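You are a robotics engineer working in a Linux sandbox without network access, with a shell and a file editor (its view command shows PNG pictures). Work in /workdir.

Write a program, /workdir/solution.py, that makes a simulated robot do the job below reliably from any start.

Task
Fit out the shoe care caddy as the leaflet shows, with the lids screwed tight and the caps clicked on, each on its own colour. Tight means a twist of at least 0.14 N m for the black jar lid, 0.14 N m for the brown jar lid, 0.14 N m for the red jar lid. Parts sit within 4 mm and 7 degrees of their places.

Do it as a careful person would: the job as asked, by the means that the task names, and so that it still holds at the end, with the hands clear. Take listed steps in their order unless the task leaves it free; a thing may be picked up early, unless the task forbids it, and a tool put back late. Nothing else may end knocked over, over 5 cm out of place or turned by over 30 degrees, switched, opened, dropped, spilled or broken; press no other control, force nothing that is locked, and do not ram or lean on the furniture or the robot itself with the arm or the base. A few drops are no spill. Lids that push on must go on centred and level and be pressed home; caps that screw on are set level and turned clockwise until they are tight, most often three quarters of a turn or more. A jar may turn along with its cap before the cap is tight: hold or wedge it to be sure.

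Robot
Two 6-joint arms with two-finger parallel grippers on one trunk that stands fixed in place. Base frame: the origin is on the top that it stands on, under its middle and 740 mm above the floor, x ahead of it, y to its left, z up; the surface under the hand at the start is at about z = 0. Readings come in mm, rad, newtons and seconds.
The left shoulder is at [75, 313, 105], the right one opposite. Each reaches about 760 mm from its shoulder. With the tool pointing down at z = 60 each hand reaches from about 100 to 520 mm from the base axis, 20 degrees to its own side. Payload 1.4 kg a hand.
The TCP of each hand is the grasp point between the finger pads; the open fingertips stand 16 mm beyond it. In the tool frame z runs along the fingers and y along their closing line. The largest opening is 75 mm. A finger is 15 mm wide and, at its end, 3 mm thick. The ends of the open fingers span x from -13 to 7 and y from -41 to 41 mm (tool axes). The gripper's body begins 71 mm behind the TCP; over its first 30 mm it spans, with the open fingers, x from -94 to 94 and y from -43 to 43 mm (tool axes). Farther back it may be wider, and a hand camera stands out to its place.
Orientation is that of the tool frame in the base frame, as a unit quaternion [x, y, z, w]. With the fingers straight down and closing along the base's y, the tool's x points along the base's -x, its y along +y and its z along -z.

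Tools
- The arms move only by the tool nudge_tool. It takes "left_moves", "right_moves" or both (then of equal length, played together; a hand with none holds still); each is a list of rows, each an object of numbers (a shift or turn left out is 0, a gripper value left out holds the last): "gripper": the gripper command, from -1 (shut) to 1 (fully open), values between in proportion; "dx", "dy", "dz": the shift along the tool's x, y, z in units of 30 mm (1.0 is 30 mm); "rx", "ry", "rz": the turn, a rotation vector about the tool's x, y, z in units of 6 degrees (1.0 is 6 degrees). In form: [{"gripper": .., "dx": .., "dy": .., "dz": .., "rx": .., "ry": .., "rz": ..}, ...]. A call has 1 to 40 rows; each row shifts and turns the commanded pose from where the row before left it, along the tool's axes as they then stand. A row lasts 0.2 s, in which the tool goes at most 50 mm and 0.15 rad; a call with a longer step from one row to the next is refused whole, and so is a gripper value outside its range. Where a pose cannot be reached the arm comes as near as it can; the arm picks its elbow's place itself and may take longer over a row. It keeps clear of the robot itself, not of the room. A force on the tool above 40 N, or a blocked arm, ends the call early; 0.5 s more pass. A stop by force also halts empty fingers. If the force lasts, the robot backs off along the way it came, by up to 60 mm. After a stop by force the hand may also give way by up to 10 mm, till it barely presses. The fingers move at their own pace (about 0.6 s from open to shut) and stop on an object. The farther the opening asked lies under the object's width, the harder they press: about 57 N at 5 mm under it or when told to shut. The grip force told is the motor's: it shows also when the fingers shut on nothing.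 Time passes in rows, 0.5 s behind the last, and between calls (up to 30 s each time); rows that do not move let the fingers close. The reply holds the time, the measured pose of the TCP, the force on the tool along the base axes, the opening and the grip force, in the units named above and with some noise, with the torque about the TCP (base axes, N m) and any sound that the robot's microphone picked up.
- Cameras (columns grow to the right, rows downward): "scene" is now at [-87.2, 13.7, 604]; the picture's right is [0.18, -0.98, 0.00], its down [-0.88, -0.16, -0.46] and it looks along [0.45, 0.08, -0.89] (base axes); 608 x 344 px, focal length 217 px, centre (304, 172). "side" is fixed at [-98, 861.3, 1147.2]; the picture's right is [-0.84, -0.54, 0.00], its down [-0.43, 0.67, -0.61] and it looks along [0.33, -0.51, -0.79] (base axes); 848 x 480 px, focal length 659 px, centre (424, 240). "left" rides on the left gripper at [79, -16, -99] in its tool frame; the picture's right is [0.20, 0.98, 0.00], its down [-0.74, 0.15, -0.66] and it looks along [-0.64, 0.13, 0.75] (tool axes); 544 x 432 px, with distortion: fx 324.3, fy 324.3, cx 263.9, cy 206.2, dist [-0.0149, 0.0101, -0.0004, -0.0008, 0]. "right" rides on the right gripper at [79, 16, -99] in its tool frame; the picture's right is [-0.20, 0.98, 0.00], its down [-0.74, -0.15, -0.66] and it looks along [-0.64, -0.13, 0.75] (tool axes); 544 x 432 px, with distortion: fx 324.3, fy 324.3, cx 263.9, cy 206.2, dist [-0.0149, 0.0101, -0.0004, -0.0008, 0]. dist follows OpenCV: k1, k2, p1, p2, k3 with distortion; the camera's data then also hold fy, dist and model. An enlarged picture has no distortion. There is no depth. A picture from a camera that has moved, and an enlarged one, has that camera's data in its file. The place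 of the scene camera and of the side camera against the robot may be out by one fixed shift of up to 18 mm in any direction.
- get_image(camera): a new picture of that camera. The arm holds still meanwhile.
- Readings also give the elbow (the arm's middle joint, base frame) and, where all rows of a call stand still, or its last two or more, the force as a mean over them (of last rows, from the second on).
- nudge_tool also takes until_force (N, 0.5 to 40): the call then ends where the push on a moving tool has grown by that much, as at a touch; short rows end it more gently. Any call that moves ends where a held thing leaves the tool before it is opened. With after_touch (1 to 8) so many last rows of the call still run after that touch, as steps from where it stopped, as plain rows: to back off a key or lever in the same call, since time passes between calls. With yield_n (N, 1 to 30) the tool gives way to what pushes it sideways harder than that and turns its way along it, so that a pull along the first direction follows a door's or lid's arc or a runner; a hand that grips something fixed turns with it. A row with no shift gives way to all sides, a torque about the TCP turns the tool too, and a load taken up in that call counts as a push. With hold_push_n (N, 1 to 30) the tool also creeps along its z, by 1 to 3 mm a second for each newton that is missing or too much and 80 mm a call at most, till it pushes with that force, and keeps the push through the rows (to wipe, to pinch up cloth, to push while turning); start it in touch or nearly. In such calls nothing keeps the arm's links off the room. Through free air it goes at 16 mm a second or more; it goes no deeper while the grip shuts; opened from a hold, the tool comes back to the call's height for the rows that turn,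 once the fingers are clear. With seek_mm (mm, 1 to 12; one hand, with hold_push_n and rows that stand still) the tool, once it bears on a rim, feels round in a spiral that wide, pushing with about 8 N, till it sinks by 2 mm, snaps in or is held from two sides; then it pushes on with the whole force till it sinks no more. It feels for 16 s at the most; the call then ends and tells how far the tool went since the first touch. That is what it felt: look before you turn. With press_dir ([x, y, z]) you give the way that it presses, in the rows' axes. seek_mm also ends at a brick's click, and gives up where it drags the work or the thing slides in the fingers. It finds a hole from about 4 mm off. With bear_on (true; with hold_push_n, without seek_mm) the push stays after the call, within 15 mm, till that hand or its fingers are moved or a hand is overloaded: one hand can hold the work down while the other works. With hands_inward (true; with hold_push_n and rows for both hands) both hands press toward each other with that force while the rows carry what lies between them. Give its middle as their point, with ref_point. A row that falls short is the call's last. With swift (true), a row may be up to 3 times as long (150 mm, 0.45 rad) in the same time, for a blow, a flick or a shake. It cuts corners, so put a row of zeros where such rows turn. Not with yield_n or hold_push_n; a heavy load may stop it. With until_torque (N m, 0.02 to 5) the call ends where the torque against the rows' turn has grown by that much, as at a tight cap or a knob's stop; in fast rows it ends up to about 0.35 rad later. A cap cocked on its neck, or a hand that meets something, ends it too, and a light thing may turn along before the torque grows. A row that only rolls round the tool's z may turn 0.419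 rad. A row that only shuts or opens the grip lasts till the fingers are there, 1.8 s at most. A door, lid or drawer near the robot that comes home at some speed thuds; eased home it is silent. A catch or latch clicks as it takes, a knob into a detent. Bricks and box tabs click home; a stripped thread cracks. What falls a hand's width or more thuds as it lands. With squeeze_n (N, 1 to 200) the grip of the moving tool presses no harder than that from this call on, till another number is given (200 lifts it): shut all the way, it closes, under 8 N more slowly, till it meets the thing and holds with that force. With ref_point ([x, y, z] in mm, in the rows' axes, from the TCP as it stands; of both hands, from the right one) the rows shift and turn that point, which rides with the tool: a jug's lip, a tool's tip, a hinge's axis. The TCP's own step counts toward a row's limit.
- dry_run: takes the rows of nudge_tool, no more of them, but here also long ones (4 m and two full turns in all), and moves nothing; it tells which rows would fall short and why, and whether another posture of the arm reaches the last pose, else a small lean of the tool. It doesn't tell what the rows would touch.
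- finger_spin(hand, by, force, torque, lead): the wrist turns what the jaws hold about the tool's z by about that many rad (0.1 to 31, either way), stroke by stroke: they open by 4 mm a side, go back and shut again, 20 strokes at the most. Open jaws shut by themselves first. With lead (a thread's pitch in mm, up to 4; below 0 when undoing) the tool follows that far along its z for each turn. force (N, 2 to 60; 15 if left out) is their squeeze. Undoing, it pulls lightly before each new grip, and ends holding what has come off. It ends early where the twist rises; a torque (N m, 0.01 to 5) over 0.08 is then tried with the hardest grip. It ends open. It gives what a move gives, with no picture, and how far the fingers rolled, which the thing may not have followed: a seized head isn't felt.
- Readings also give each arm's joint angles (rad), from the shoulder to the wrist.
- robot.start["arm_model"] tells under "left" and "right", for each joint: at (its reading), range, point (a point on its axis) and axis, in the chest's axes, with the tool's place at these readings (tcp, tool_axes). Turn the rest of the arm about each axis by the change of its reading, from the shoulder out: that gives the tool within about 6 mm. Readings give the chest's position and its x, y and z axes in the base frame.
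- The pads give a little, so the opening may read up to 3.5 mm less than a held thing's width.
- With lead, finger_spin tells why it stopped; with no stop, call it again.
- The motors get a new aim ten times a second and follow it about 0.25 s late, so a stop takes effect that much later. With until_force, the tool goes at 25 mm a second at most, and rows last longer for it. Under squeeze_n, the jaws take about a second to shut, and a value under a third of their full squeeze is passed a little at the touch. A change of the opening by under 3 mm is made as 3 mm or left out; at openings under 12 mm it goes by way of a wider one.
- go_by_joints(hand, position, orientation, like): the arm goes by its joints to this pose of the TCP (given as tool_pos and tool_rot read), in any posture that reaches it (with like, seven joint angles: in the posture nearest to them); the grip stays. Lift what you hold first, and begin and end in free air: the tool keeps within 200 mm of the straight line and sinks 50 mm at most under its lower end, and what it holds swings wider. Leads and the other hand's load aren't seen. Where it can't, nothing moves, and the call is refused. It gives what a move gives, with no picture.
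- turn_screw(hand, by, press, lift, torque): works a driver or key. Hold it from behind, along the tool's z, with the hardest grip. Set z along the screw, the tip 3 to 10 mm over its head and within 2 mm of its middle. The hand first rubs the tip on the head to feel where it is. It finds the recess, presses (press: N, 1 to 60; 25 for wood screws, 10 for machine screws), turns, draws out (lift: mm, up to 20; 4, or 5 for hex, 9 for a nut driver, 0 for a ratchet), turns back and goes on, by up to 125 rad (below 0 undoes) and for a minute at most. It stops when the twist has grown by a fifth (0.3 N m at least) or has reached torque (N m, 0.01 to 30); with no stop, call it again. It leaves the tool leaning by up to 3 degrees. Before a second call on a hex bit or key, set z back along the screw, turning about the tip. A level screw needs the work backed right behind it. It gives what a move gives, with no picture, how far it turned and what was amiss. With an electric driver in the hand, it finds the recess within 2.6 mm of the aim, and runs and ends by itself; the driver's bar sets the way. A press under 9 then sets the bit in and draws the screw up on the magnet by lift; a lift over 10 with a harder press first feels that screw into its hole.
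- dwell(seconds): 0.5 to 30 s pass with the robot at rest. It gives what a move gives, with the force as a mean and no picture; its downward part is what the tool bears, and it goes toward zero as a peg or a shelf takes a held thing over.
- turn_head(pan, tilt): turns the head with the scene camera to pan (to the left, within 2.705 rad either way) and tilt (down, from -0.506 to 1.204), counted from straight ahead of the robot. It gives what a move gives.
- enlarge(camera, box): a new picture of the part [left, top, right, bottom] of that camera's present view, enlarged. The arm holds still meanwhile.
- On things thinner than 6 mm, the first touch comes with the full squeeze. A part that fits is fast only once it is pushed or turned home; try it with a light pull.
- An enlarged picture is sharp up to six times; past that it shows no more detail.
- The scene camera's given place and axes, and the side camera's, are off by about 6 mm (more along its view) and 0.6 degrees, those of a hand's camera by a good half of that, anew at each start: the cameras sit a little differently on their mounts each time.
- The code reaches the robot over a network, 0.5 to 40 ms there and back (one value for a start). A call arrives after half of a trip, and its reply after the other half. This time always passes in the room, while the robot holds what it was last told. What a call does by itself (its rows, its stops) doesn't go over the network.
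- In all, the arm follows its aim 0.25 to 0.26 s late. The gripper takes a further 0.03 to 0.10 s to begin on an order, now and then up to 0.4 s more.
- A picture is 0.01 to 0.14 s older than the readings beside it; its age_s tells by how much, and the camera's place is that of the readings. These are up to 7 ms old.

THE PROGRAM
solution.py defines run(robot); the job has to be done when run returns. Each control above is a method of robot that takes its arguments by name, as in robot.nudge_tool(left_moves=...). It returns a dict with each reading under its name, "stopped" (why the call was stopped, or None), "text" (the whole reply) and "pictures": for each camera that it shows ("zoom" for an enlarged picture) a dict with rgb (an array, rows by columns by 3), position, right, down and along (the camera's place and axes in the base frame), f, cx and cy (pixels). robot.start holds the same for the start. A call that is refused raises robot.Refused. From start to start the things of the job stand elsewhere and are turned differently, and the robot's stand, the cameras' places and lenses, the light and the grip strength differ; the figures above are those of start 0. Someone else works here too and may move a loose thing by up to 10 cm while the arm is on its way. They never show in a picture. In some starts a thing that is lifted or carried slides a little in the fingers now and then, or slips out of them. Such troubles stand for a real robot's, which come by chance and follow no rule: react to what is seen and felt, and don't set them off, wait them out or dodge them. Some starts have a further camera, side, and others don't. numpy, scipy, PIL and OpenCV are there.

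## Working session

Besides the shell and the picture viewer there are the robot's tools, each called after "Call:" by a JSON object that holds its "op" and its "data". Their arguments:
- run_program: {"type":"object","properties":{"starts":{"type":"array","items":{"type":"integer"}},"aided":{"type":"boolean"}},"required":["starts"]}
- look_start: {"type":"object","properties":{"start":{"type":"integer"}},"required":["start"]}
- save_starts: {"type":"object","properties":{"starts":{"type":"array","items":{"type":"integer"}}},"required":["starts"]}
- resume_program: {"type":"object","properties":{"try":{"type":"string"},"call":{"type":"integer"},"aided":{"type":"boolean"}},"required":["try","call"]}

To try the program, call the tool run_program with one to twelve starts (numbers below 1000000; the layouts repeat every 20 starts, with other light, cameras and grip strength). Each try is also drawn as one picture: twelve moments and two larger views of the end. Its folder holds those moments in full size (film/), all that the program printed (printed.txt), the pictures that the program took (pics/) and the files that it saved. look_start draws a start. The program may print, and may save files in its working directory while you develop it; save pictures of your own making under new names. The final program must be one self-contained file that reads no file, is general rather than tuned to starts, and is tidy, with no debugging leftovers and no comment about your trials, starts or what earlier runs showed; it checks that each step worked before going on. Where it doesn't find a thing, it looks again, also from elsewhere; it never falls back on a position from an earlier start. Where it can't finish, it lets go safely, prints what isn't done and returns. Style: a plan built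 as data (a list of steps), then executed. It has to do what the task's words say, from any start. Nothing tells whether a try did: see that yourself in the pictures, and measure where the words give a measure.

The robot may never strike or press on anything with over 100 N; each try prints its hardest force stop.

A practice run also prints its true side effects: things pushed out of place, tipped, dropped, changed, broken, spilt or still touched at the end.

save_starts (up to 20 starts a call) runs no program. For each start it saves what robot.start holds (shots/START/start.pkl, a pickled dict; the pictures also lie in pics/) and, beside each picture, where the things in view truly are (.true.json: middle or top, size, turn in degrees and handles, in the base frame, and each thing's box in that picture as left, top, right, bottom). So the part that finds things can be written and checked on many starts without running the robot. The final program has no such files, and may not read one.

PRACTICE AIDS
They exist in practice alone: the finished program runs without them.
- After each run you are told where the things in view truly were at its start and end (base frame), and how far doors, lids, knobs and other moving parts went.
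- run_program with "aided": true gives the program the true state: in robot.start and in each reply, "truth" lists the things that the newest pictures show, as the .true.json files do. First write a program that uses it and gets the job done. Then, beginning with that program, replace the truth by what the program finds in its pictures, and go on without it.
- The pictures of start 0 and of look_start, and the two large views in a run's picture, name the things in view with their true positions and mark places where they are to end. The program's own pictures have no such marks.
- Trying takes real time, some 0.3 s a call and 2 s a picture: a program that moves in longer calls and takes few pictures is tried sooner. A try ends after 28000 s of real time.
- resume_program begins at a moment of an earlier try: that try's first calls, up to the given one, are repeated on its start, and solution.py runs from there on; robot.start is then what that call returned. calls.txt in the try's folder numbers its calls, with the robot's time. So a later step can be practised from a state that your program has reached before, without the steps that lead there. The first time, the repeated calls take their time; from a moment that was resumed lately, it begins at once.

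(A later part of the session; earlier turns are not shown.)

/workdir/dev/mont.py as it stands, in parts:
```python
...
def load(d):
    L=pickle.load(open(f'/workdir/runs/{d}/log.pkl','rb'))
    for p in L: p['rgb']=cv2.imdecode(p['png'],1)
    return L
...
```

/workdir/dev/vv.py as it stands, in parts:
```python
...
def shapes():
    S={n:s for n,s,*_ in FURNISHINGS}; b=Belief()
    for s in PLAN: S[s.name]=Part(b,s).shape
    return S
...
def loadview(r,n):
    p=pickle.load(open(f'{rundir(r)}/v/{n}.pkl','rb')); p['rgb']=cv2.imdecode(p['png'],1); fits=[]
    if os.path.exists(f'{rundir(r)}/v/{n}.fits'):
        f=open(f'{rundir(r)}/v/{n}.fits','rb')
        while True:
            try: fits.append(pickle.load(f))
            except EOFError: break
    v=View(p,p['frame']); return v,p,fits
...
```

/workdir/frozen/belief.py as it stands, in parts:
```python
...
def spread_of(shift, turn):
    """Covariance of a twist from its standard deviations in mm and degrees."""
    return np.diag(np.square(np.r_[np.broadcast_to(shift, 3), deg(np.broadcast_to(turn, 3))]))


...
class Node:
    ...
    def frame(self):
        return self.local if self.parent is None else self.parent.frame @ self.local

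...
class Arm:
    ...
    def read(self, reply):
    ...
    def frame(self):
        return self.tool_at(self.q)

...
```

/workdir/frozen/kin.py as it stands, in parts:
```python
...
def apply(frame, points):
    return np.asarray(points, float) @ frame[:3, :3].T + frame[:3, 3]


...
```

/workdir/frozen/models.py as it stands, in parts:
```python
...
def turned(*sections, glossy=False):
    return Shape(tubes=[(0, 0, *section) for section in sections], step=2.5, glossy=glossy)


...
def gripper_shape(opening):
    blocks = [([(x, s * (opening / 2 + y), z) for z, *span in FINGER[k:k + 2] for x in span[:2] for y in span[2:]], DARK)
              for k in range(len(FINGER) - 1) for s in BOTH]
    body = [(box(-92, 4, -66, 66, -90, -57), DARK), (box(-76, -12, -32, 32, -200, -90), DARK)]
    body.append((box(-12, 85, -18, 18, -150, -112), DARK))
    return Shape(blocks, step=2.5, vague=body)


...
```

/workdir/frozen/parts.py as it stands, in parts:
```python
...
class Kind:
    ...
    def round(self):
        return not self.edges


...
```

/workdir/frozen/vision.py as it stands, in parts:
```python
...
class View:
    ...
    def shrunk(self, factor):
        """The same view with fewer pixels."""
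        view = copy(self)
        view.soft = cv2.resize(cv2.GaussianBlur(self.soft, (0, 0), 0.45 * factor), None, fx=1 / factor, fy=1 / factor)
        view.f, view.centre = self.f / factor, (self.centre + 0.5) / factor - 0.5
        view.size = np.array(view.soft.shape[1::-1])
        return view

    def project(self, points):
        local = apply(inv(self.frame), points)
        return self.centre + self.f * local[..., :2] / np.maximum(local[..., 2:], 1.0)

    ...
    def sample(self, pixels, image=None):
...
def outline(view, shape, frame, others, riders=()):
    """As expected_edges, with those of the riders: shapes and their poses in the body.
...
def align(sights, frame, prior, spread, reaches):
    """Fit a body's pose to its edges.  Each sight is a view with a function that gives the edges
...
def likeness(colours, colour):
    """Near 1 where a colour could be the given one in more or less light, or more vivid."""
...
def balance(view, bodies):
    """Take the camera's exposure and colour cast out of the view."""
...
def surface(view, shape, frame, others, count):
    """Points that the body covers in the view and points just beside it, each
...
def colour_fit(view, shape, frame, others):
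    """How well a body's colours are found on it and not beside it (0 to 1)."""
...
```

View /workdir/pics/m.png

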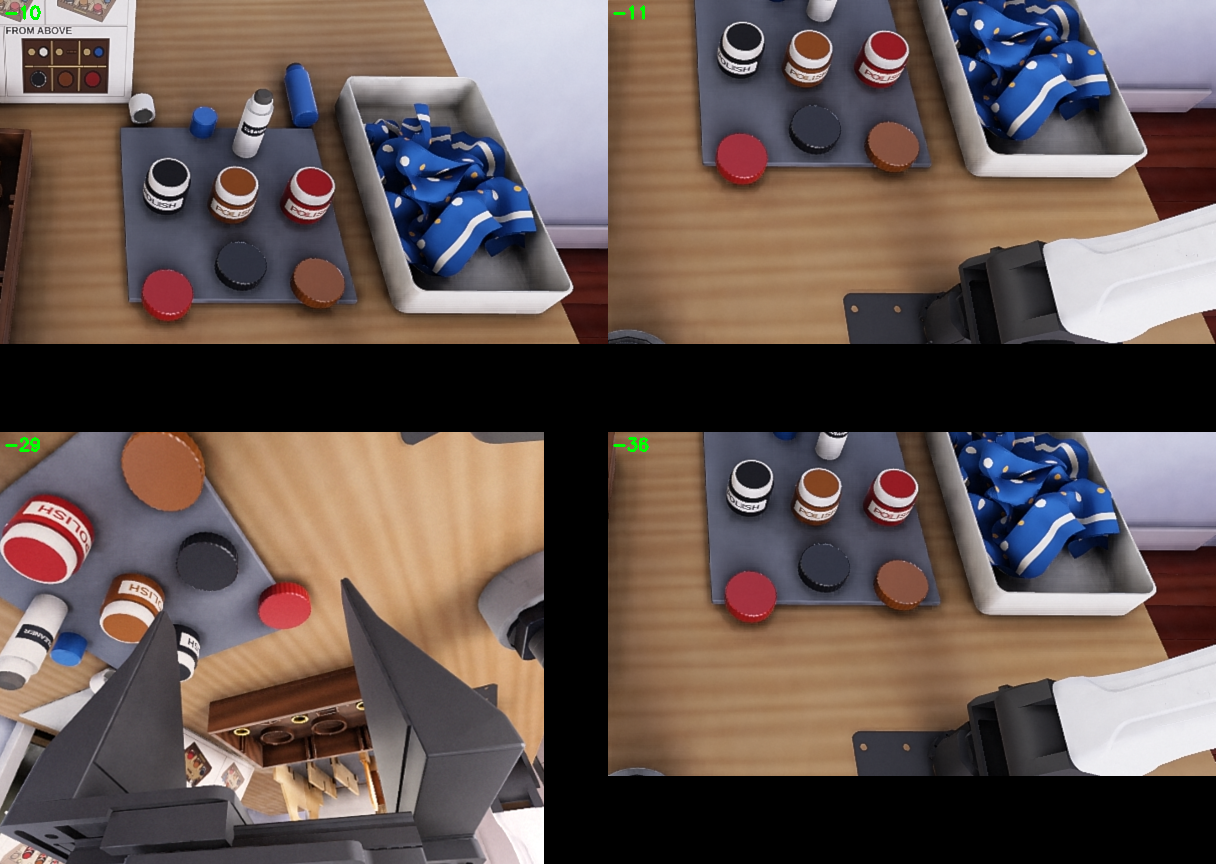

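```bash
cd /workdir/dev; cat vision.py | sed -n 1,383p
```

```text
from solid import *
from copy import copy
from dataclasses import dataclass, replace

# ------------------------------------------------------------------ vision


class View:
    """A picture without distortion, with the pose of its camera."""

    def __init__(self, picture, frame=None):
        rgb = np.ascontiguousarray(picture["rgb"])
        self.f, self.centre = picture["f"], np.array([picture["cx"], picture["cy"]]) - 0.5
        if picture.get("dist") is not None:
            lens, plain = (np.array([[self.f, 0, self.centre[0]], [0, fy, self.centre[1]], [0, 0, 1]])
                           for fy in (picture.get("fy") or self.f, self.f))
            maps = cv2.initUndistortRectifyMap(lens, np.array(picture["dist"], float), None, plain,
                                               rgb.shape[1::-1], cv2.CV_32FC1)
            rgb = cv2.remap(rgb, *maps, cv2.INTER_CUBIC, borderMode=cv2.BORDER_REPLICATE)
        self.rgb, self.size = rgb, np.array(rgb.shape[1::-1])
        self.soft = cv2.GaussianBlur(rgb.astype(np.float32), (0, 0), 0.7)
        self.told = pose(picture["position"], Rotation.from_matrix(
            np.array([picture["right"], picture["down"], picture["along"]]).T).as_matrix())
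        self.frame = self.told if frame is None else frame

    def shrunk(self, factor):
        """The same view with fewer pixels."""
        view = copy(self)
        view.soft = cv2.resize(cv2.GaussianBlur(self.soft, (0, 0), 0.45 * factor), None, fx=1 / factor, fy=1 / factor)
        view.f, view.centre = self.f / factor, (self.centre + 0.5) / factor - 0.5
        view.size = np.array(view.soft.shape[1::-1])
        return view

    def project(self, points):
        local = apply(inv(self.frame), points)
        return self.centre + self.f * local[..., :2] / np.maximum(local[..., 2:], 1.0)

    def rays(self, pixels):
        flat = (np.asarray(pixels, float) - self.centre) / self.f
        return unit(np.concatenate([flat, np.ones_like(flat[..., :1])], -1)) @ self.frame[:3, :3].T

    def on_level(self, pixels, z):
        rays = self.rays(pixels)
        return self.frame[:3, 3] + rays * (z - self.frame[2, 3]) / rays[..., 2:]

    def inside(self, pixels, margin=3):
        return ((pixels >= margin) & (pixels <= self.size - 1 - margin)).all(-1)

    def sample(self, pixels, image=None):
        flat = np.asarray(pixels, np.float32).reshape(-1, 2)
        padded = np.zeros(((len(flat) // 1024 + 1) * 1024, 2), np.float32)
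        padded[:len(flat)] = flat
        out = cv2.remap(self.soft if image is None else image, padded.reshape(-1, 1024, 2), None,
                        cv2.INTER_LINEAR, borderMode=cv2.BORDER_REPLICATE)
        return out.reshape(len(padded), -1)[:len(flat)].reshape(np.shape(pixels)[:-1] + (3,))


def expected_edges(view, shape, frame, others):
    """The edges of a body that the view should show: points and tangents in the
    body's frame, the change of tone across them, and a mark: 1 where that may run
    either way, as in a shadow, and 2 where it may also be missing."""
    eye = view.frame[:3, 3]
    points, tangents = shape.edges(apply(inv(frame), eye))
    world = apply(frame, points)
    pixels = view.project(world)
    along = view.project(world + tangents @ frame[:3, :3].T) - pixels
    reach = np.linalg.norm(world - eye, axis=1)
    sine = np.linalg.norm(along, axis=1) * reach / view.f
    keep = view.inside(pixels) & (sine > 0.2)
    if not keep.any():
        return points[keep], tangents[keep], points[keep], np.zeros(0, int)
    points, tangents, pixels, reach, sine = points[keep], tangents[keep], pixels[keep], reach[keep], sine[keep]
    normal = unit(along[keep]) @ [[0, 1], [-1, 0]]
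    count = len(points)
    bodies, rays = [(shape, frame), *others], view.rays(np.vstack([pixels - 0.3 * normal, pixels + 0.3 * normal]))
    depth, colour, owner = trace(bodies, eye, rays)
    shaded = np.array([body.glossy for body, _ in bodies] + [False])[owner] & (eye[2] + depth * rays[:, 2] < 42)
    depth, colour, owner = depth.reshape(2, count), colour.reshape(2, count, 3), owner.reshape(2, count)
    grazing = (tangents[:, 2] == 1) & (len(shape.tubes) > 0)
    slop = 2.0 + np.sqrt(reach / view.f) * np.where(grazing, 4.0 / sine, 1.6)
    keep = ((owner == 0) & (np.abs(depth - reach) < slop + 3)).any(0) & (depth > reach - slop).all(0)
    unknown = np.isnan(colour[..., 0]) & (owner > 0)
    colour[unknown] = 128.0
    change = tone(colour[1]) - tone(colour[0])
    optional = (owner == 0).all(0) & shape.glossy | unknown.any(0)
    either = np.maximum(2 * optional, (shaded.reshape(2, count) & (owner > 0)).any(0))
    keep &= np.linalg.norm(change, axis=1) > 0.11
    return points[keep], tangents[keep], change[keep], either[keep]


def outline(view, shape, frame, others, riders=()):
    """As expected_edges, with those of the riders: shapes and their poses in the body.
    Only their lower edges count, since tall things may lean."""
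    carried = [(rider, frame @ local) for rider, local in riders]
    found = [expected_edges(view, shape, frame, carried + others)]
    for k, (rider, local) in enumerate(riders):
        points, tangents, change, either = expected_edges(
            view, *carried[k], [(shape, frame), *carried[:k], *carried[k + 1:], *others])
        low = apply(local, points)[:, 2] < 60
        found.append((apply(local, points[low]), tangents[low] @ local[:3, :3].T, change[low], either[low]))
    return tuple(map(np.concatenate, zip(*found)))


def tone(colours):
    """Colours on a scale in which a change of hue counts more than one of light."""
    logs = np.log(colours + 25.0)
    return (logs - 0.5 * logs.mean(-1, keepdims=True)).astype(np.float32)


def agreement(change, expected, either):
    """Near 1 where a change of tone runs as expected, 0 where it doesn't."""
    along = np.einsum("...i,...i->...", change, unit(expected).astype(np.float32))
    along = np.maximum(along, -along * (either > 0))
    return along ** 3 / (np.einsum("...i,...i->...", change, change) + 1e-8) ** 1.5


def edge_strength(view, pixels, normal, expected, either, reach):
    """How much each edge looks as expected at offsets from -reach to reach across it,
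    in grey levels and as a quality from 0 to 1."""
    offsets = np.arange(-reach - 1, reach + 1.01, 0.5)
    line = pixels[:, None] + offsets[:, None] * normal[:, None]
    side = normal[:, None] @ [[0, 1.2], [-1.2, 0]]
    profile = (view.sample(line) + view.sample(line + side) + view.sample(line - side)) / 3
    tones = tone(profile)
    change = tones[:, 4:] - tones[:, :-4]
    gate = agreement(change, expected[:, None], either[:, None]) * view.inside(line[:, 2:-2], 1)
    quality = np.tanh(gate * np.linalg.norm(change, axis=-1) / faintest(expected)[:, None])
    return offsets[2:-2], np.linalg.norm(profile[:, 4:] - profile[:, :-4], axis=-1) * gate, quality


def faintest(expected):
    """The change of tone at which an edge begins to count fully."""
    return 0.025 + 0.22 * np.linalg.norm(expected, axis=-1)


def nudged(frame, twist):
    """The frame shifted and turned by a twist given in its own axes."""
    return frame @ pose(twist[:3], expm(twist[3:]))


def twist_of(frame, other):
    step = inv(frame) @ other
    return np.r_[step[:3, 3], logm(step)]


def adjoint(frame):
    """Turns a twist in a frame's own axes into the same motion in its parent's axes."""
    out = np.kron(np.eye(2), frame[:3, :3])
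    out[:3, 3:] = np.cross(frame[:3, 3], frame[:3, :3].T).T
    return out


def edge_geometry(view, frame, points, tangents):
    """Pixels and normals of edge points, and how they move with the body's twist."""
    relative = inv(view.frame) @ frame
    local = apply(relative, points)
    depth = np.maximum(local[:, 2:], 1.0)
    pixels = view.centre + view.f * local[:, :2] / depth
    ahead = tangents @ relative[:3, :3].T
    normal = unit(ahead[:, :2] - local[:, :2] / depth * ahead[:, 2:]) @ [[0, 1], [-1, 0]]
    push = view.f / depth * np.c_[normal, -(normal * local[:, :2] / depth).sum(1)] @ relative[:3, :3]
    return pixels, normal, np.c_[push, np.cross(points, push)]


def find_edges(view, frame, edges, reach):
    """Offset (px) from each expected edge to the best match near it, with its quality."""
    points, tangents, expected, either = edges
    pixels, normal, jacobian = edge_geometry(view, frame, points, tangents)
    offsets, match, quality = edge_strength(view, pixels, normal, expected, either, reach)
    peak = np.zeros(match.shape, bool)
    peak[:, 1:-1] = (match[:, 1:-1] >= match[:, :-2]) & (match[:, 1:-1] > match[:, 2:])
    quality = quality * peak
    best = np.clip((quality * np.exp(-0.7 * (offsets / reach) ** 2)).argmax(1), 1, len(offsets) - 2)
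    row = np.arange(len(points))
    a, b, c = match[row, best - 1], match[row, best], match[row, best + 1]
    found = offsets[best] + 0.25 * np.clip((a - c) / np.minimum(a - 2 * b + c, -1e-6), -1, 1)
    return found, np.where(quality[row, best] > 0.25, quality[row, best], 0.0), jacobian


@dataclass
class Fit:
    """A body's pose as fitted in one view."""
    frame: np.ndarray
    information: np.ndarray
    share: float = 0.0  # of the expected edges that were found
    count: int = 0  # of the expected edges
    hits: int = 0  # of those found
    merit: float = 0.0  # the share, less a toll for lying far from the prior
    trust: float = 0.0
    good: bool = False


def align(sights, frame, prior, spread, reaches):
    """Fit a body's pose to its edges.  Each sight is a view with a function that gives the edges
    there for a pose; spread is the covariance of the body's twist from the prior."""
    stiffness = np.linalg.inv(spread)
    information, share, edges, moved = np.zeros((6, 6)), 0.0, None, FAR
    for reach in reaches:
        if moved > 1.5:
            edges, moved = [(view, edges_at(frame)) for view, edges_at in sights], 0.0
        either = np.concatenate([seen[3] for _, seen in edges])
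        if len(either) < 8:
            return Fit(frame, np.zeros((6, 6)))
        found, quality, jacobian = map(np.concatenate, zip(*(
            find_edges(view, frame, seen, reach) for view, seen in edges if len(seen[0]))))
        offset, step = twist_of(frame, prior), np.zeros(6)
        for scale in (0.6 * reach, 0.4 * reach, 0.25 * reach, 0.25 * reach):
            weight = quality / (1 + ((found - jacobian @ step) / scale) ** 2) ** 2
            weight /= (0.4 + 0.15 * reach) ** 2
            information = jacobian.T @ (weight[:, None] * jacobian)
            step = np.linalg.solve(information + stiffness, jacobian.T @ (weight * found) + stiffness @ offset)
        frame = nudged(frame, step)
        moved += np.abs(jacobian @ step).mean()
        hit = (quality > 0) & (np.abs(found - jacobian @ step) < 1.2)
        share = float(hit.sum() / np.where(hit | (either < 2), 1, 0.4).sum())
    offset = twist_of(frame, prior)
    return Fit(frame, information, share, len(hit), hit.sum(), share - 0.007 * max(offset @ stiffness @ offset - 8, 0))


def slide(view, frame, edges, spread, count):
    """The best few poses from a coarse scan that shifts and bends the body's image."""
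    points, tangents, expected, either = (e[::max(1, len(edges[0]) // 200)] for e in edges)
    pixels = view.project(apply(frame, points))
    flow = np.stack([view.project(apply(nudged(frame, 1e-3 * e), points)) - pixels for e in np.eye(6)], -1) * 1e3
    motion = flow.mean(0)
    cover = motion @ spread @ motion.T + np.eye(2)
    gain = spread @ motion.T @ np.linalg.inv(cover)
    root = np.linalg.cholesky(spread - gain @ motion @ spread + 1e-12 * np.eye(6))
    _, sizes, ways = np.linalg.svd((flow - motion).reshape(-1, 6) @ root / np.sqrt(len(points)), full_matrices=False)
    turns = min(3, int(sizes[0] / 2.5))
    radius = min(3.0 * np.sqrt(np.linalg.eigvalsh(cover)[-1]), 100.0)
    pitch = max(1.5, radius / 18)
    line = np.arange(-int(radius / pitch) - 1, int(radius / pitch) + 2) * pitch
    shifts = np.stack(np.meshgrid(line, line), -1)
    cost = 0.004 * np.einsum("abi,ij,abj->ab", shifts, np.linalg.inv(cover), shifts)
    image = tone(cv2.GaussianBlur(view.soft, (0, 0), 0.45 * pitch))
    found = []
    for sigmas in np.linspace(-2.2, 2.2, 2 * turns + 1) * (turns > 0):
        bent = nudged(frame, sigmas * root @ ways[0])
        pixels, normal, _ = edge_geometry(view, bent, points, tangents)
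        spots = (pixels + shifts[:, :, None]).astype(np.float32)
        half = (0.8 * pitch * normal).astype(np.float32)
        change = view.sample(spots + half, image) - view.sample(spots - half, image)
        match = agreement(change, expected, either) * np.sqrt(np.einsum("abki,abki->abk", change, change))
        score = np.tanh(match / faintest(expected)).mean(-1) - cost - 0.004 * sigmas ** 2
        found += [(score[a, b], bent, shifts[a, b])
                  for a, b in np.argwhere(score >= cv2.dilate(score, np.ones((3, 3))))]
    found.sort(key=lambda entry: -entry[0])
    return [nudged(bent, gain @ shift) for _, bent, shift in found[:count]]


def shake(view, frame, edges, spread, reach):
    """The pose nearby that puts most expected edges on real ones, by random search."""
    points, tangents, expected, either = (e[::max(1, len(edges[0]) // 400)] for e in edges)
    pixels, normal, jacobian = edge_geometry(view, frame, points, tangents)
    offsets, _, match = edge_strength(view, pixels, normal, expected, either, reach)
    match = match.astype(np.float32)
    stiffness = np.linalg.inv(spread)
    cover = np.linalg.inv(stiffness + jacobian.T @ jacobian / len(points) / (0.25 * reach) ** 2)
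    mean, random = np.zeros(6), np.random.default_rng(0)
    for blur in (3.0, 2.5, 2.0, 1.5, 1.0, 1.0):
        table = np.pad(cv2.GaussianBlur(match, (15, 1), blur), ((0, 0), (1, 1)))
        twists = mean + random.standard_normal((400, 6)) @ np.linalg.cholesky(cover).T
        column = np.clip(np.rint((twists @ jacobian.T - offsets[0]) * 2) + 1, 0, len(offsets) + 1)
        score = table[np.arange(len(points)), column.astype(int)].mean(1)
        score -= 0.002 * np.einsum("ki,ij,kj->k", twists, stiffness, twists)
        best = twists[np.argsort(-score)[:30]]
        mean, cover = best.mean(0), 0.75 * np.cov(best.T) + 0.2 * cover
    return nudged(frame, mean)


def search(view, edges_at, frame, spread):
    """Like align, for a body that may be far from where it is expected."""
    edges, best = edges_at(frame), Fit(frame, np.zeros((6, 6)))
    for start in slide(view, frame, edges, spread, 3) if len(edges[0]) >= 8 else []:
        fit = align([(view, edges_at)], shake(view, start, edges, spread, 12), frame, spread, (5, 4, 3, 2, 2))
        best = max(best, fit, key=lambda entry: entry.merit)
        if best.merit > 0.8:
            break
    return best


def likeness(colours, colour):
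    """Near 1 where a colour could be the given one in more or less light, or more vivid."""
    expected = np.log(np.asarray(colour, np.float32) + 25.0)
    ratio, tint = np.log(colours + 25.0) - expected, expected - expected.mean(-1, keepdims=True)
    shade = ratio.mean(-1, keepdims=True)
    vivid = np.clip((ratio * tint).sum(-1, keepdims=True) / ((tint * tint).sum(-1, keepdims=True) + 1e-6), 0, 0.3)
    return np.exp(-0.5 * (shade[..., 0] / 0.42) ** 2 - 0.5 * ((ratio - shade - vivid * tint) ** 2).sum(-1) / 0.17 ** 2)


def balance(view, bodies):
    """Take the camera's exposure and colour cast out of the view."""
    pixels = np.random.default_rng(0).uniform(0, 1, (500, 2)) * view.size
    expected = trace(bodies, view.frame[:3, 3], view.rays(pixels))[1]
    seen, gain = view.sample(pixels), np.ones(3)
    for _ in range(2):
        good = likeness(seen * gain, expected) > 0.15
        if good.sum() > 40:
            gain = np.clip(np.median((expected[good] + 5) / (seen[good] + 5), axis=0), 0.65, 1.7)
    view.soft = view.soft * gain.astype(np.float32)


def surface(view, shape, frame, others, count):
    """Points that the body covers in the view and points just beside it, each
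    with the body's colour there and a mark (1 on it, -1 beside it)."""
    eye = view.frame[:3, 3]
    corners = view.project(apply(frame, np.vstack(shape.corners)))
    hull = cv2.contourArea(cv2.convexHull(corners.astype(np.float32)))
    pitch = np.sqrt(min(hull, 4 * view.size.prod()) / count) + 0.1
    low = np.maximum(corners.min(0), -view.size) - 2 * pitch
    high = np.minimum(corners.max(0), 2 * view.size) + 2 * pitch
    grid = np.stack(np.meshgrid(np.arange(low[0], high[0], pitch), np.arange(low[1], high[1], pitch)), -1)
    rays = view.rays(grid.reshape(-1, 2))
    depth, colour, owner = trace([(shape, frame), *others], eye, rays, flat=True)
    on = (owner == 0).reshape(grid.shape[:2])
    if not on.any():
        return np.zeros((0, 3)), np.zeros((0, 3)), np.zeros(0)
    away, nearest = distance_transform_edt(~on, return_indices=True)
    source = np.ravel_multi_index(nearest, on.shape).ravel()
    keep = (away.ravel() < 1.5) & (depth > depth[source] - 12) & np.isfinite(colour[source, 0])
    points = apply(inv(frame), eye + rays * depth[source, None])
    return points[keep], colour[source][keep], np.where(on.ravel(), 1, -1)[keep]


def silhouette(view, shape, frame):
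    mask = np.zeros(view.size[::-1], np.uint8)
    for corners in shape.corners:
        if apply(inv(view.frame) @ frame, corners)[:, 2].min() > 5:
            cv2.fillConvexPoly(mask, cv2.convexHull(np.rint(view.project(apply(frame, corners))).astype(np.int32)), 1)
    return mask > 0


def scan(view, shape, frames, rivals, radius, pitch, count):
    """Slide a body over the table from each of the given poses, as far as radius, and
    give the poses in which its colours fit best.  Rivals are bodies already known."""
    line = np.arange(-int(radius / pitch), int(radius / pitch) + 1) * pitch
    shifts = np.stack(np.meshgrid(line, line, [0.0]), -1).reshape(-1, 3)
    palette = shape.palette
    maps = np.array([likeness(view.soft, colour) for colour in palette], np.float32)
    for rival, frame in rivals:
        alike = ~(likeness(rival.colours.reshape(-1, 1, 3), palette) < 0.4).all(0)
        if alike.any():
            maps[alike] *= np.where(silhouette(view, rival, frame), 0.3, 1).astype(np.float32)
    maps = np.pad([maps, np.maximum(maps - likeness(view.soft, TABLE_COLOUR), 0)], ((0, 0), (0, 0), (1, 1), (1, 1)),
                  constant_values=0.25)
    moves = (shifts @ view.frame[:3, :3]).astype(np.float32)
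    found = []
    for frame in frames:
        points, colours, marks = surface(view, shape, frame, [], max(130, shape.radius ** 2 / 50))
        if (marks > 0).sum() < 8 or (marks < 0).sum() < 4:
            continue
        which = np.abs(colours[:, None] - palette).sum(-1).argmin(1)
        local = apply(inv(view.frame) @ frame, points).astype(np.float32)

        def fit(rows, picks):
            moved = local[picks] + moves[rows, None]
            pixels = view.centre + 1.5 + view.f * moved[..., :2] / np.maximum(moved[..., 2:], 1.0)
            u, v = np.clip(pixels, 0, view.size + 1).astype(int).transpose(2, 0, 1)
            return maps[(marks[picks] < 0) * 1, which[picks], v, u].mean(1)

        on, beside = np.nonzero(marks > 0)[0], np.nonzero(marks < 0)[0]
        score = fit(slice(None), on[::len(on) // 8])
        rows = np.nonzero(score > max(0.15, 0.4 * score.max()))[0]
        score = np.zeros(len(shifts), np.float32)
        groups = [on[which[on] == colour] for colour in np.unique(which[on])]
        score[rows] = np.exp(sum(len(group) / len(on) * np.log(fit(rows, group) + 0.02) for group in groups))
        score[rows] *= 1 - 0.9 * fit(rows, beside)
        peaks = (score >= cv2.dilate(score.reshape(len(line), -1), np.ones((5, 5))).ravel()) & (score > 0.08)
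        found += [(float(score[k]), shifted(frame, shifts[k])) for k in np.nonzero(peaks)[0]]
    return [frame for _, frame in sorted(found, key=lambda entry: -entry[0])[:count]]


def colour_fit(view, shape, frame, others):
    """How well a body's colours are found on it and not beside it (0 to 1)."""
    points, colours, marks = surface(view, shape, frame, others, 300)
    pixels = view.project(apply(frame, points))
    seen, inside = view.sample(pixels), view.inside(pixels)
    fit = likeness(seen, colours)
    on, beside = fit[inside & (marks > 0)], np.maximum(fit - likeness(seen, TABLE_COLOUR), 0)[inside & (marks < 0)]
    if len(on) < 4 or len(beside) < 4:
        return 0.0
    return float(np.sqrt(on).mean() * (1 - 0.7 * beside.mean()))
```

```bash
cd /workdir/dev; cat models.py | sed -n 1,138p; cat offl.py; grep -n "brown lid" ../runs/046_start44/log.txt | sed -n 1,4p
```

```text
from hunt import *
from functools import lru_cache

# ------------------------------------------------------------------ models
# Sizes in mm.  Each thing's frame is at the middle of its underside.

PAINT = {"red": ((198, 48, 55), (142, 26, 27)), "brown": ((166, 89, 42), (130, 64, 27)),
         "black": ((48, 45, 48), (30, 25, 25)), "white": ((228, 218, 212), (212, 202, 192)),
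         "blue": ((47, 86, 149), (29, 64, 123))}
WALNUT, WALNUT_FLOOR = ((130, 82, 58), (78, 42, 26)), ((80, 46, 31), (80, 46, 31))
BEECH, BRISTLE = ((232, 210, 158), (182, 141, 88)), ((231, 211, 159), (168, 134, 94))
BRASS, AMBER = ((220, 185, 80), (62, 28, 6)), ((225, 182, 85), (218, 150, 30))
FELT, SPONGE = ((122, 115, 117), (90, 85, 87)), ((98, 89, 81), (80, 73, 68))
HOLDER, CHOCK = ((205, 155, 95), (145, 98, 55)), ((140, 86, 44), (95, 55, 26))
TUB, PAPER = ((228, 218, 205), (205, 194, 182)), ((228, 218, 210), (228, 218, 210))
DARK = ((50, 46, 46), (50, 46, 46))
ANY = (np.nan,) * 3
BOTH = (-1, 1)
FLOOR, RIM, MAT_TOP = 8.0, 50.0, 8.0


def socket(x, y, z0, z1, colour):
    """The four walls of a slot for the shoe horn."""
    return ([(box(x - 15.9, x + 15.9, y + s * 4.3, y + s * 6.65, z0, z1), colour) for s in BOTH]
            + [(box(x + s * 13.5, x + s * 15.9, y - 4.3, y + 4.3, z0, z1), colour) for s in BOTH])


def caddy_shape():
    x, y = 142.3, 87.3
    blocks = [(box(-x, x, -y, y, 0, FLOOR), WALNUT_FLOOR), *socket(20, 49, FLOOR, 36.3, WALNUT)]
    for s in BOTH:
        blocks += [(box(-150, 150, s * y, s * 95, 0, RIM), WALNUT), (box(s * x, s * 150, -y, y, 0, RIM), WALNUT)]
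        for t in BOTH:
            blocks.append((box(s * x, s * (x - 5), t * 3.5, t * 8, FLOOR, 48.7), WALNUT))
            blocks += [(box(u * 47.5 + t * 3.5, u * 47.5 + t * 7.8, s * y, s * (y - 5), FLOOR, 48.7), WALNUT)
                       for u in BOTH]
    tubes = [(x, -45, 25.6, 29.8, FLOOR, 17.6, WALNUT) for x in (-95, 0, 95)]
    tubes += [(x, 49, 8.2, 12.2, FLOOR, 37.6, BRASS) for x in (-117, -22, 73)]
    tubes += [(x, 49, 15.5, 19.4, FLOOR, 25.6, WALNUT) for x in (-76, 114)]
    return Shape(blocks, tubes, step=3)


def rack_shape():
    blocks = [(box(-145, 145, -215, 24.5, 0, MAT_TOP), FELT), *socket(100, -177, MAT_TOP, 36.3, HOLDER)]
    blocks += [(box(s * 64.4, s * 80, y + t * 3.5, y + t * 8.1, MAT_TOP, 21.6), CHOCK)
               for s in BOTH for t in BOTH for y in (0, -55, -110)]
    return Shape(blocks, [(x, -177, 9.9, 12.2, MAT_TOP, 38.2, HOLDER) for x in (35, -35, -105)])


def mat_shape():
    return Shape([(box(-120.5, 120.5, -120, 120, 0, MAT_TOP), FELT)], step=5)


def tub_shape(a, b, height, cloth_height, cloth):
    levels = ((7, 0), (0, height))
    walls = [[(t * (a - c), s * (b - c - w), z) for t in BOTH for c, z in levels for w in (0, 6)] for s in BOTH]
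    walls += [[(s * (a - c - w), t * (b - c - 6), z) for t in BOTH for c, z in levels for w in (0, 6)] for s in BOTH]
    heap = box(35 - a, a - 35, 20 - b, b - 20, 0, cloth_height)
    return Shape([(wall, TUB) for wall in walls], step=5,
                 vague=[(heap, (cloth, cloth)), (box(7 - a, a - 7, 7 - b, b - 7, 0, 4), (TUB[1], TUB[1]))])


def leaflet_shape():
    foot, rest = ([(0.553 * z + d, y, z) for z in span for y in (-212, 212) for d in (0, 4)]
                  for span in ((0, 130), (130, 266)))
    return Shape([(foot, PAPER)], step=5, vague=[(rest, ANY)])


def divider_shape():
    blocks = [box(-86, -3.7, -3, 3, 0, 42), box(3.7, 86, -3, 3, 0, 42), box(-3.7, 3.7, -3, 3, 0, 21)]
    return Shape([(block, BEECH) for block in blocks], step=3, glossy=True)


def mirrored(outline):
    return [(s * x, z) for x, z in outline for s in BOTH]


def panel_shape():
    blocks = [box(-43.9, 43.9, -3, 3, 0, 42), plate(mirrored([(111, 42), (92.5, 70)]), 6),
              plate(mirrored([(75.2, 96), (62, 116)]), 6)]
    for s in BOTH:
        blocks += [box(s * 51.1, s * 141, -3, 3, 0, 42), box(s * 43.9, s * 51.1, -3, 3, 21.5, 42),
                   plate([(s * 42.5, 70), (s * 42.5, 96), (s * 75.2, 96), (s * 92.5, 70)], 6)]
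        for z, t in ((70, 1), (96, -1)):
            blocks += [plate([(s * 42.5, z), (s * (42.5 - a), z + t * b), (s * 39.8, z + t * 2.7)], 6)
                       for a, b in ((8, 0), (0, 8))]
    return Shape([(block, BEECH) for block in blocks], glossy=True)


def horn_shape():
    outlines = [(11, 0), (11, 40)], [(11, 40), (17.7, 92), (15, 105), (7, 112)]
    return Shape([(plate(mirrored(outline), 4), AMBER) for outline in outlines], step=2.5, glossy=True)


def turned(*sections, glossy=False):
    return Shape(tubes=[(0, 0, *section) for section in sections], step=2.5, glossy=glossy)


def dauber_shape(paint):
    return turned((0, 7.65, 0, 82.2, paint), (0, 12, 82.2, 94.2, paint), (0, 12.3, 94.2, 112, BRISTLE), glossy=True)


def jar_shape(paint):
    return turned((0, 22, 0, 0.8, ANY), (0, 25, 0.8, 8, paint), (0, 25, 8, 28, ANY), (0, 25, 28, 33.2, (paint[1], paint[1])),
                  (19.3, 22.2, 33.2, 46, PAINT["white"]), (0, 19.3, 33.2, 46, paint))


def lid_shape(paint):
    side = (paint[1], paint[1])
    return turned((22.8, 26, 0, 13, side), (0, 26, 13, 14.3, side), (0, 25.05, 14.3, 15, paint), glossy=True)


def bottle_shape(paint):
    paint = (paint[1], paint[1])
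    return turned((0, 13.8, 0, 1.2, paint), (0, 15.1, 1.2, 37, paint), (0, 15.1, 37, 56, ANY), (0, 15.1, 56, 73.4, paint),
                  (0, 14, 73.4, 74.4, paint), (0, 11.7, 74.4, 85.5, paint), (0, 10.1, 85.5, 90.8, SPONGE),
                  (0, 7.3, 90.8, 94, SPONGE), glossy=True)


def cap_shape(paint):
    return turned((12, 14.9, 0, 21, paint), (0, 14.9, 21, 23.3, paint), (0, 13.6, 23.3, 24.6, paint), glossy=True)


# A finger's sections from the tip back: z, x from, x to, inner face, outer face.
FINGER = np.array([(15.6, -5.5, 6.0, 0.0, 3.2), (-6.4, -27.7, 5.4, 1.2, 7.0), (-28.4, -46.8, 4.9, 2.5, 16.1),
                   (-48.4, -70.0, 4.3, 3.6, 25.0), (-62.4, -90.0, 3.9, 4.3, 25.0)])


@lru_cache(maxsize=None)
def gripper_shape(opening):
    blocks = [([(x, s * (opening / 2 + y), z) for z, *span in FINGER[k:k + 2] for x in span[:2] for y in span[2:]], DARK)
              for k in range(len(FINGER) - 1) for s in BOTH]
    body = [(box(-92, 4, -66, 66, -90, -57), DARK), (box(-76, -12, -32, 32, -200, -90), DARK)]
    body.append((box(-12, 85, -18, 18, -150, -112), DARK))
    return Shape(blocks, step=2.5, vague=body)


LINKS = [Shape(vague=[(box(-45, 45, -48, 48, -40, length + 40), ANY)]) for length in (UPPER, FORE, WRIST)]
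from vv import *
from job import *
import devlog
class R:
    def __init__(s,st=12): s.start=pickle.load(open(f'/workdir/shots/{st}/start.pkl','rb'))
def job_at(run,call):
    return refresh(restore(R(),run,call))
379:   fit v10 brown lid: share 0.63 n 217 blur 5.0 d [2.75 1.45 0.09] [-0.01  0.01  0.04] chi 0.6
380:   fit v10 brown lid: share 0.63 n 217 blur 5.0 d [0.01 0.   0.07] [-0.01  0.    0.  ] chi 0.1
381:   spot brown lid 0.34 [ 248.76 -266.55    8.07] [-0. -0.  1.]
382:   fit v10 brown lid: share 0.73 n 110 blur 5.7 d [-8.13  3.9  13.78] [  4.23 -12.22   0.2 ] chi 4.0
```

```bash
cd /workdir/dev; cat > w1.py <<'E'
from vv import *
import sys
S=shapes()
# colours of lids in the head's views, over many runs
for r in sorted(glob.glob('/workdir/runs/043_start*')):
    r=r.split('/')[-1]
    log=open(f'/workdir/runs/{r}/log.txt').read().split('\n')
    out=[]
    for name in ('brown lid','red lid','black lid'):
        best=None
        for n in range(10,16):
            v,p,fits=loadview(r,n)
            for nm,rel,sh,cnt,prior in fits:
                f=v.frame@rel
                if nm==name and cnt>100 and f[2,2]>0.98 and f[1,3]<-50 and f[1,3]>-450 and (best is None or sh>best[0]): best=(sh,n,f)
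        if not best: continue
        sh,n,f=best; v,p,fits=loadview(r,n)
        B=[(S[k],fr) for k,fr in p['things'].items() if k!=name]
        balance(v,B)
        top=v.sample(v.project(apply(f,[[0,0,15],[8,0,15],[0,8,15],[-8,0,15]]))).mean(0)
        side=v.sample(v.project(apply(f,[[-26,0,7],[-25,7,7],[-25,-7,7]]))).mean(0)
        out.append(f'{name[:3]} sh {sh:.2f} cf {colour_fit(v,S[name],f,B):.2f} top {top.round()} side {side.round()}')
    print(r[4:],' | '.join(out))
E
OMP_NUM_THREADS=1 python w1.py; OMP_NUM_THREADS=1 python crop.py 046_start44 "[10,36]" "brown lid" 45
```

```text
start40 red sh 0.89 cf 0.90 top [213.  52.  56.] side [177.  29.  31.] | bla sh 0.97 cf 0.83 top [57. 53. 57.] side [51. 37. 29.]
start41 bro sh 0.92 cf 0.81 top [180. 101.  57.] side [168.  84.  35.] | red sh 0.87 cf 0.91 top [212.  49.  56.] side [182.  29.  33.] | bla sh 0.96 cf 0.77 top [47. 47. 53.] side [34. 23. 16.]
start42 bro sh 0.58 cf 0.88 top [153.  77.  32.] side [119.  57.  23.] | red sh 0.96 cf 0.93 top [216.  46.  52.] side [158.  27.  32.] | bla sh 0.98 cf 0.77 top [47. 45. 51.] side [23. 24. 28.]
start43 bro sh 0.73 cf 0.63 top [157.  93.  61.] side [122.  57.  23.] | red sh 0.77 cf 0.89 top [213.  53.  61.] side [199.  31.  28.] | bla sh 0.85 cf 0.66 top [60. 61. 68.] side [30. 28. 31.]
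start44 bro sh 0.64 cf 0.50 top [159. 100.  71.] side [125.  60.  21.] | red sh 0.82 cf 0.75 top [192.  59.  67.] side [184.  34.  30.] | bla sh 0.78 cf 0.56 top [60. 64. 72.] side [23. 23. 26.]
start45 bro sh 0.77 cf 0.78 top [181. 102.  61.] side [131.  61.  24.] | red sh 0.74 cf 0.88 top [219.  57.  63.] side [201.  30.  32.] | bla sh 0.87 cf 0.81 top [47. 42. 44.] side [52. 44. 41.]
start47 bro sh 0.58 cf 0.53 top [189. 120.  85.] side [184.  99.  40.] | red sh 0.70 cf 0.59 top [201.  71.  84.] side [169.  30.  36.] | bla sh 0.26 cf 0.11 top [184.  35.  39.] side [303. 309. 285.]
start48 bro sh 0.75 cf 0.91 top [176.  97.  46.] side [128.  59.  21.] | red sh 0.96 cf 0.92 top [210.  48.  53.] side [155.  27.  30.] | bla sh 0.98 cf 0.82 top [48. 44. 49.] side [29. 26. 28.]
start51 bro sh 0.80 cf 0.79 top [174.  98.  58.] side [151.  74.  27.] | red sh 0.88 cf 0.89 top [228.  56.  63.] side [215.  41.  33.] | bla sh 0.85 cf 0.64 top [56. 57. 62.] side [29. 28. 30.]
start53 bro sh 0.88 cf 0.74 top [178. 104.  64.] side [142.  68.  26.] | red sh 0.57 cf 0.83 top [224.  50.  52.] side [182.  63.  52.] | bla sh 0.84 cf 0.77 top [50. 45. 45.] side [50. 44. 42.]
```

View /workdir/pics/m.png

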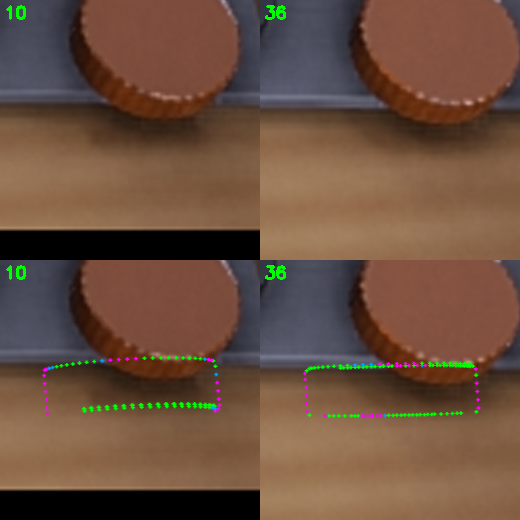

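```bash
cd /workdir/dev; cat > w2.py <<'E'
from vv import *
import sys
S=shapes()
def lid2(paint,add):
    side = (paint[1], paint[1]); top=(tuple(np.add(paint[0],add)),paint[1])
    return turned((22.8, 26, 0, 13, side), (0, 26, 13, 14.3, side), (0, 25.05, 14.3, 15, top), glossy=True)
ADD=[(0,0,0),(3,7,12),(4,10,18)]
L={c:[lid2(PAINT[c],a) for a in ADD] for c in ('brown','red','black')}
tot={}
for r in sorted(glob.glob('/workdir/runs/043_start*')):
    r=r.split('/')[-1]
    import re
    nv=len(glob.glob(f'/workdir/runs/{r}/v/*.pkl'))
    for n in range(16,nv,1):
        if not os.path.exists(f'/workdir/runs/{r}/v/{n}.fits'): continue
        f=open(f'/workdir/runs/{r}/v/{n}.fits','rb'); fits=[]
        while True:
            try: fits.append(pickle.load(f))
            except EOFError: break
        for name in ('brown lid','red lid','black lid'):
            c=[x for x in fits if x[0]==name and x[3]>60]
            if not c: continue
            nm,rel,sh,cnt,prior=max(c,key=lambda x:x[2])
            if sh<0.4: continue
            v,p,_=loadview(r,n)
            if name not in p['things']: continue
            fr=v.frame@rel
            B=[(S[k],f_) for k,f_ in p['things'].items() if k!=name]+[(gripper_shape(round(o)),f_) for f_,o,_ in p['arms'].values()]
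            balance(v,B+[(S[name],fr)])
            row=[]
            for shp in L[name.split()[0]]:
                scale=v.f/np.linalg.norm(fr[:3,3]-v.frame[:3,3]); vs=v.shrunk(scale/2.2) if scale>2.64 else v
                ft=align([(vs,lambda pl: outline(vs,shp,pl,B))],fr,fr,spread_of(0.5,0.3),(3,2))
                row+=[ft.share,colour_fit(v,shp,fr,B)]
            tot.setdefault((name,'head' if v.frame[2,3]>550 else 'hand'),[]).append(row)
for k,a in sorted(tot.items()):
    a=np.array(a); print(k,len(a),'mean',a.mean(0).round(2),'p10',np.percentile(a,10,axis=0).round(2))
E
time OMP_NUM_THREADS=1 python w2.py
```

```text
('black lid', 'hand') 211 mean [0.67 0.63 0.67 0.59 0.67 0.56] p10 [0.54 0.55 0.53 0.48 0.52 0.44]
('black lid', 'head') 23 mean [0.69 0.6  0.68 0.55 0.68 0.51] p10 [0.56 0.54 0.56 0.48 0.55 0.44]
('brown lid', 'hand') 150 mean [0.77 0.68 0.77 0.67 0.77 0.65] p10 [0.64 0.41 0.62 0.42 0.62 0.43]
('brown lid', 'head') 23 mean [0.87 0.78 0.87 0.77 0.86 0.74] p10 [0.75 0.71 0.76 0.69 0.76 0.66]
('red lid', 'hand') 164 mean [0.81 0.65 0.81 0.62 0.81 0.59] p10 [0.65 0.41 0.65 0.44 0.66 0.43]
('red lid', 'head') 23 mean [0.81 0.74 0.81 0.7  0.81 0.66] p10 [0.74 0.64 0.73 0.56 0.73 0.51]
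real	1m15.617s
user	1m14.900s
sys	0m1.553s
```

```bash
cd /workdir/dev; cat > w3.py <<'E'
from vv import *
import re
S=shapes()
def cf2(view, shape, frame, others, sheen):
    points, colours, marks = surface(view, shape, frame, others, 300)
    pixels = view.project(apply(frame, points))
    seen, inside = view.sample(pixels), view.inside(pixels)
    fit = likeness(seen, colours)
    on, beside = np.maximum(fit,likeness(seen,colours+sheen))[inside & (marks > 0)], np.maximum(fit - likeness(seen, TABLE_COLOUR), 0)[inside & (marks < 0)]
    if len(on) < 4 or len(beside) < 4:
        return 0.0
    return float(np.sqrt(on).mean() * (1 - 0.7 * beside.mean()))
SH=[np.zeros(3),np.array([0,10,20.]),np.array([0,14,28.])]
for r in sorted(glob.glob('/workdir/runs/043_start*'))+['/046_start44']:
    r=r.split('/')[-1]
    for name in ('brown lid','black lid'):
        rows=[]
        for n in range(10,16):
            v,p,fits=loadview(r,n)
            B=[(S[k],fr) for k,fr in loadview(r,17)[1]['things'].items() if k!=name]+[(gripper_shape(round(o)),f_) for f_,o,_ in p['arms'].values()]
            balance(v,[(S[k],fr) for k,fr in p['things'].items()])
            for nm,rel,sh,cnt,prior in fits:
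                if nm==name and sh>0.3 and cnt>30:
                    f=v.frame@rel; ch=1 if f[2,2]>0.8 else .7 if f[2,2]<-0.8 else .65
                    rows.append((f,[sh*ch*cf2(v,S[name],f,B,s)*min(cnt/(15+.1*len(S[name].points)),1) for s in SH]))
        up=[x for x in rows if x[0][2,2]>0.95 and -450<x[0][1,3]<-50]
        t=max(up,key=lambda x:x[1][1]); g=[x[1] for x in rows if np.linalg.norm(x[0][:2,3]-t[0][:2,3])>15 or abs(x[0][2,2])<0.8]
        print(r,name,t[0][:2,3].round(),'true',np.round(t[1],2),'ghost',np.max(g,0).round(2) if g else None)
E
time OMP_NUM_THREADS=1 python w3.py
```

```text
043_start40 brown lid [ 249. -297.] true [0.67 0.7  0.7 ] ghost [0.28 0.4  0.41]
043_start40 black lid [ 266. -198.] true [0.8 0.8 0.8] ghost None
043_start41 brown lid [ 254. -390.] true [0.75 0.87 0.87] ghost None
043_start41 black lid [ 234. -313.] true [0.74 0.74 0.74] ghost None
043_start42 brown lid [ 251. -402.] true [0.54 0.56 0.57] ghost [0.31 0.43 0.46]
043_start42 black lid [ 296. -305.] true [0.76 0.77 0.76] ghost None
043_start43 brown lid [ 256. -283.] true [0.46 0.68 0.69] ghost [0.29 0.52 0.53]
043_start43 black lid [ 260. -201.] true [0.56 0.57 0.56] ghost [0.32 0.32 0.32]
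043_start44 brown lid [ 249. -267.] true [0.32 0.55 0.59] ghost [0.27 0.43 0.46]
043_start44 black lid [ 269. -189.] true [0.44 0.48 0.45] ghost [0.45 0.45 0.45]
043_start45 brown lid [ 217. -291.] true [0.6  0.74 0.75] ghost [0.34 0.43 0.44]
043_start45 black lid [ 180. -196.] true [0.77 0.77 0.77] ghost [0.38 0.38 0.38]
043_start47 brown lid [ 239. -392.] true [0.31 0.51 0.54] ghost [0.22 0.39 0.41]
043_start47 black lid [ 219. -302.] true [0.75 0.75 0.75] ghost [0.25 0.25 0.25]
043_start48 brown lid [ 242. -296.] true [0.68 0.72 0.73] ghost None
043_start48 black lid [ 258. -199.] true [0.81 0.81 0.81] ghost None
043_start51 brown lid [ 190. -317.] true [0.63 0.76 0.76] ghost [0.27 0.48 0.5 ]
043_start51 black lid [ 215. -233.] true [0.54 0.54 0.54] ghost [0.31 0.31 0.31]
043_start53 brown lid [ 289. -381.] true [0.65 0.82 0.83] ghost [0.28 0.51 0.52]
043_start53 black lid [ 249. -311.] true [0.64 0.64 0.64] ghost None
046_start44 brown lid [ 249. -266.] true [0.34 0.56 0.59] ghost [0.26 0.39 0.4 ]
046_start44 black lid [ 491. -364.] true [0.48 0.48 0.48] ghost [0.45 0.48 0.45]
real	0m16.734s
user	0m16.588s
sys	0m0.592s
```

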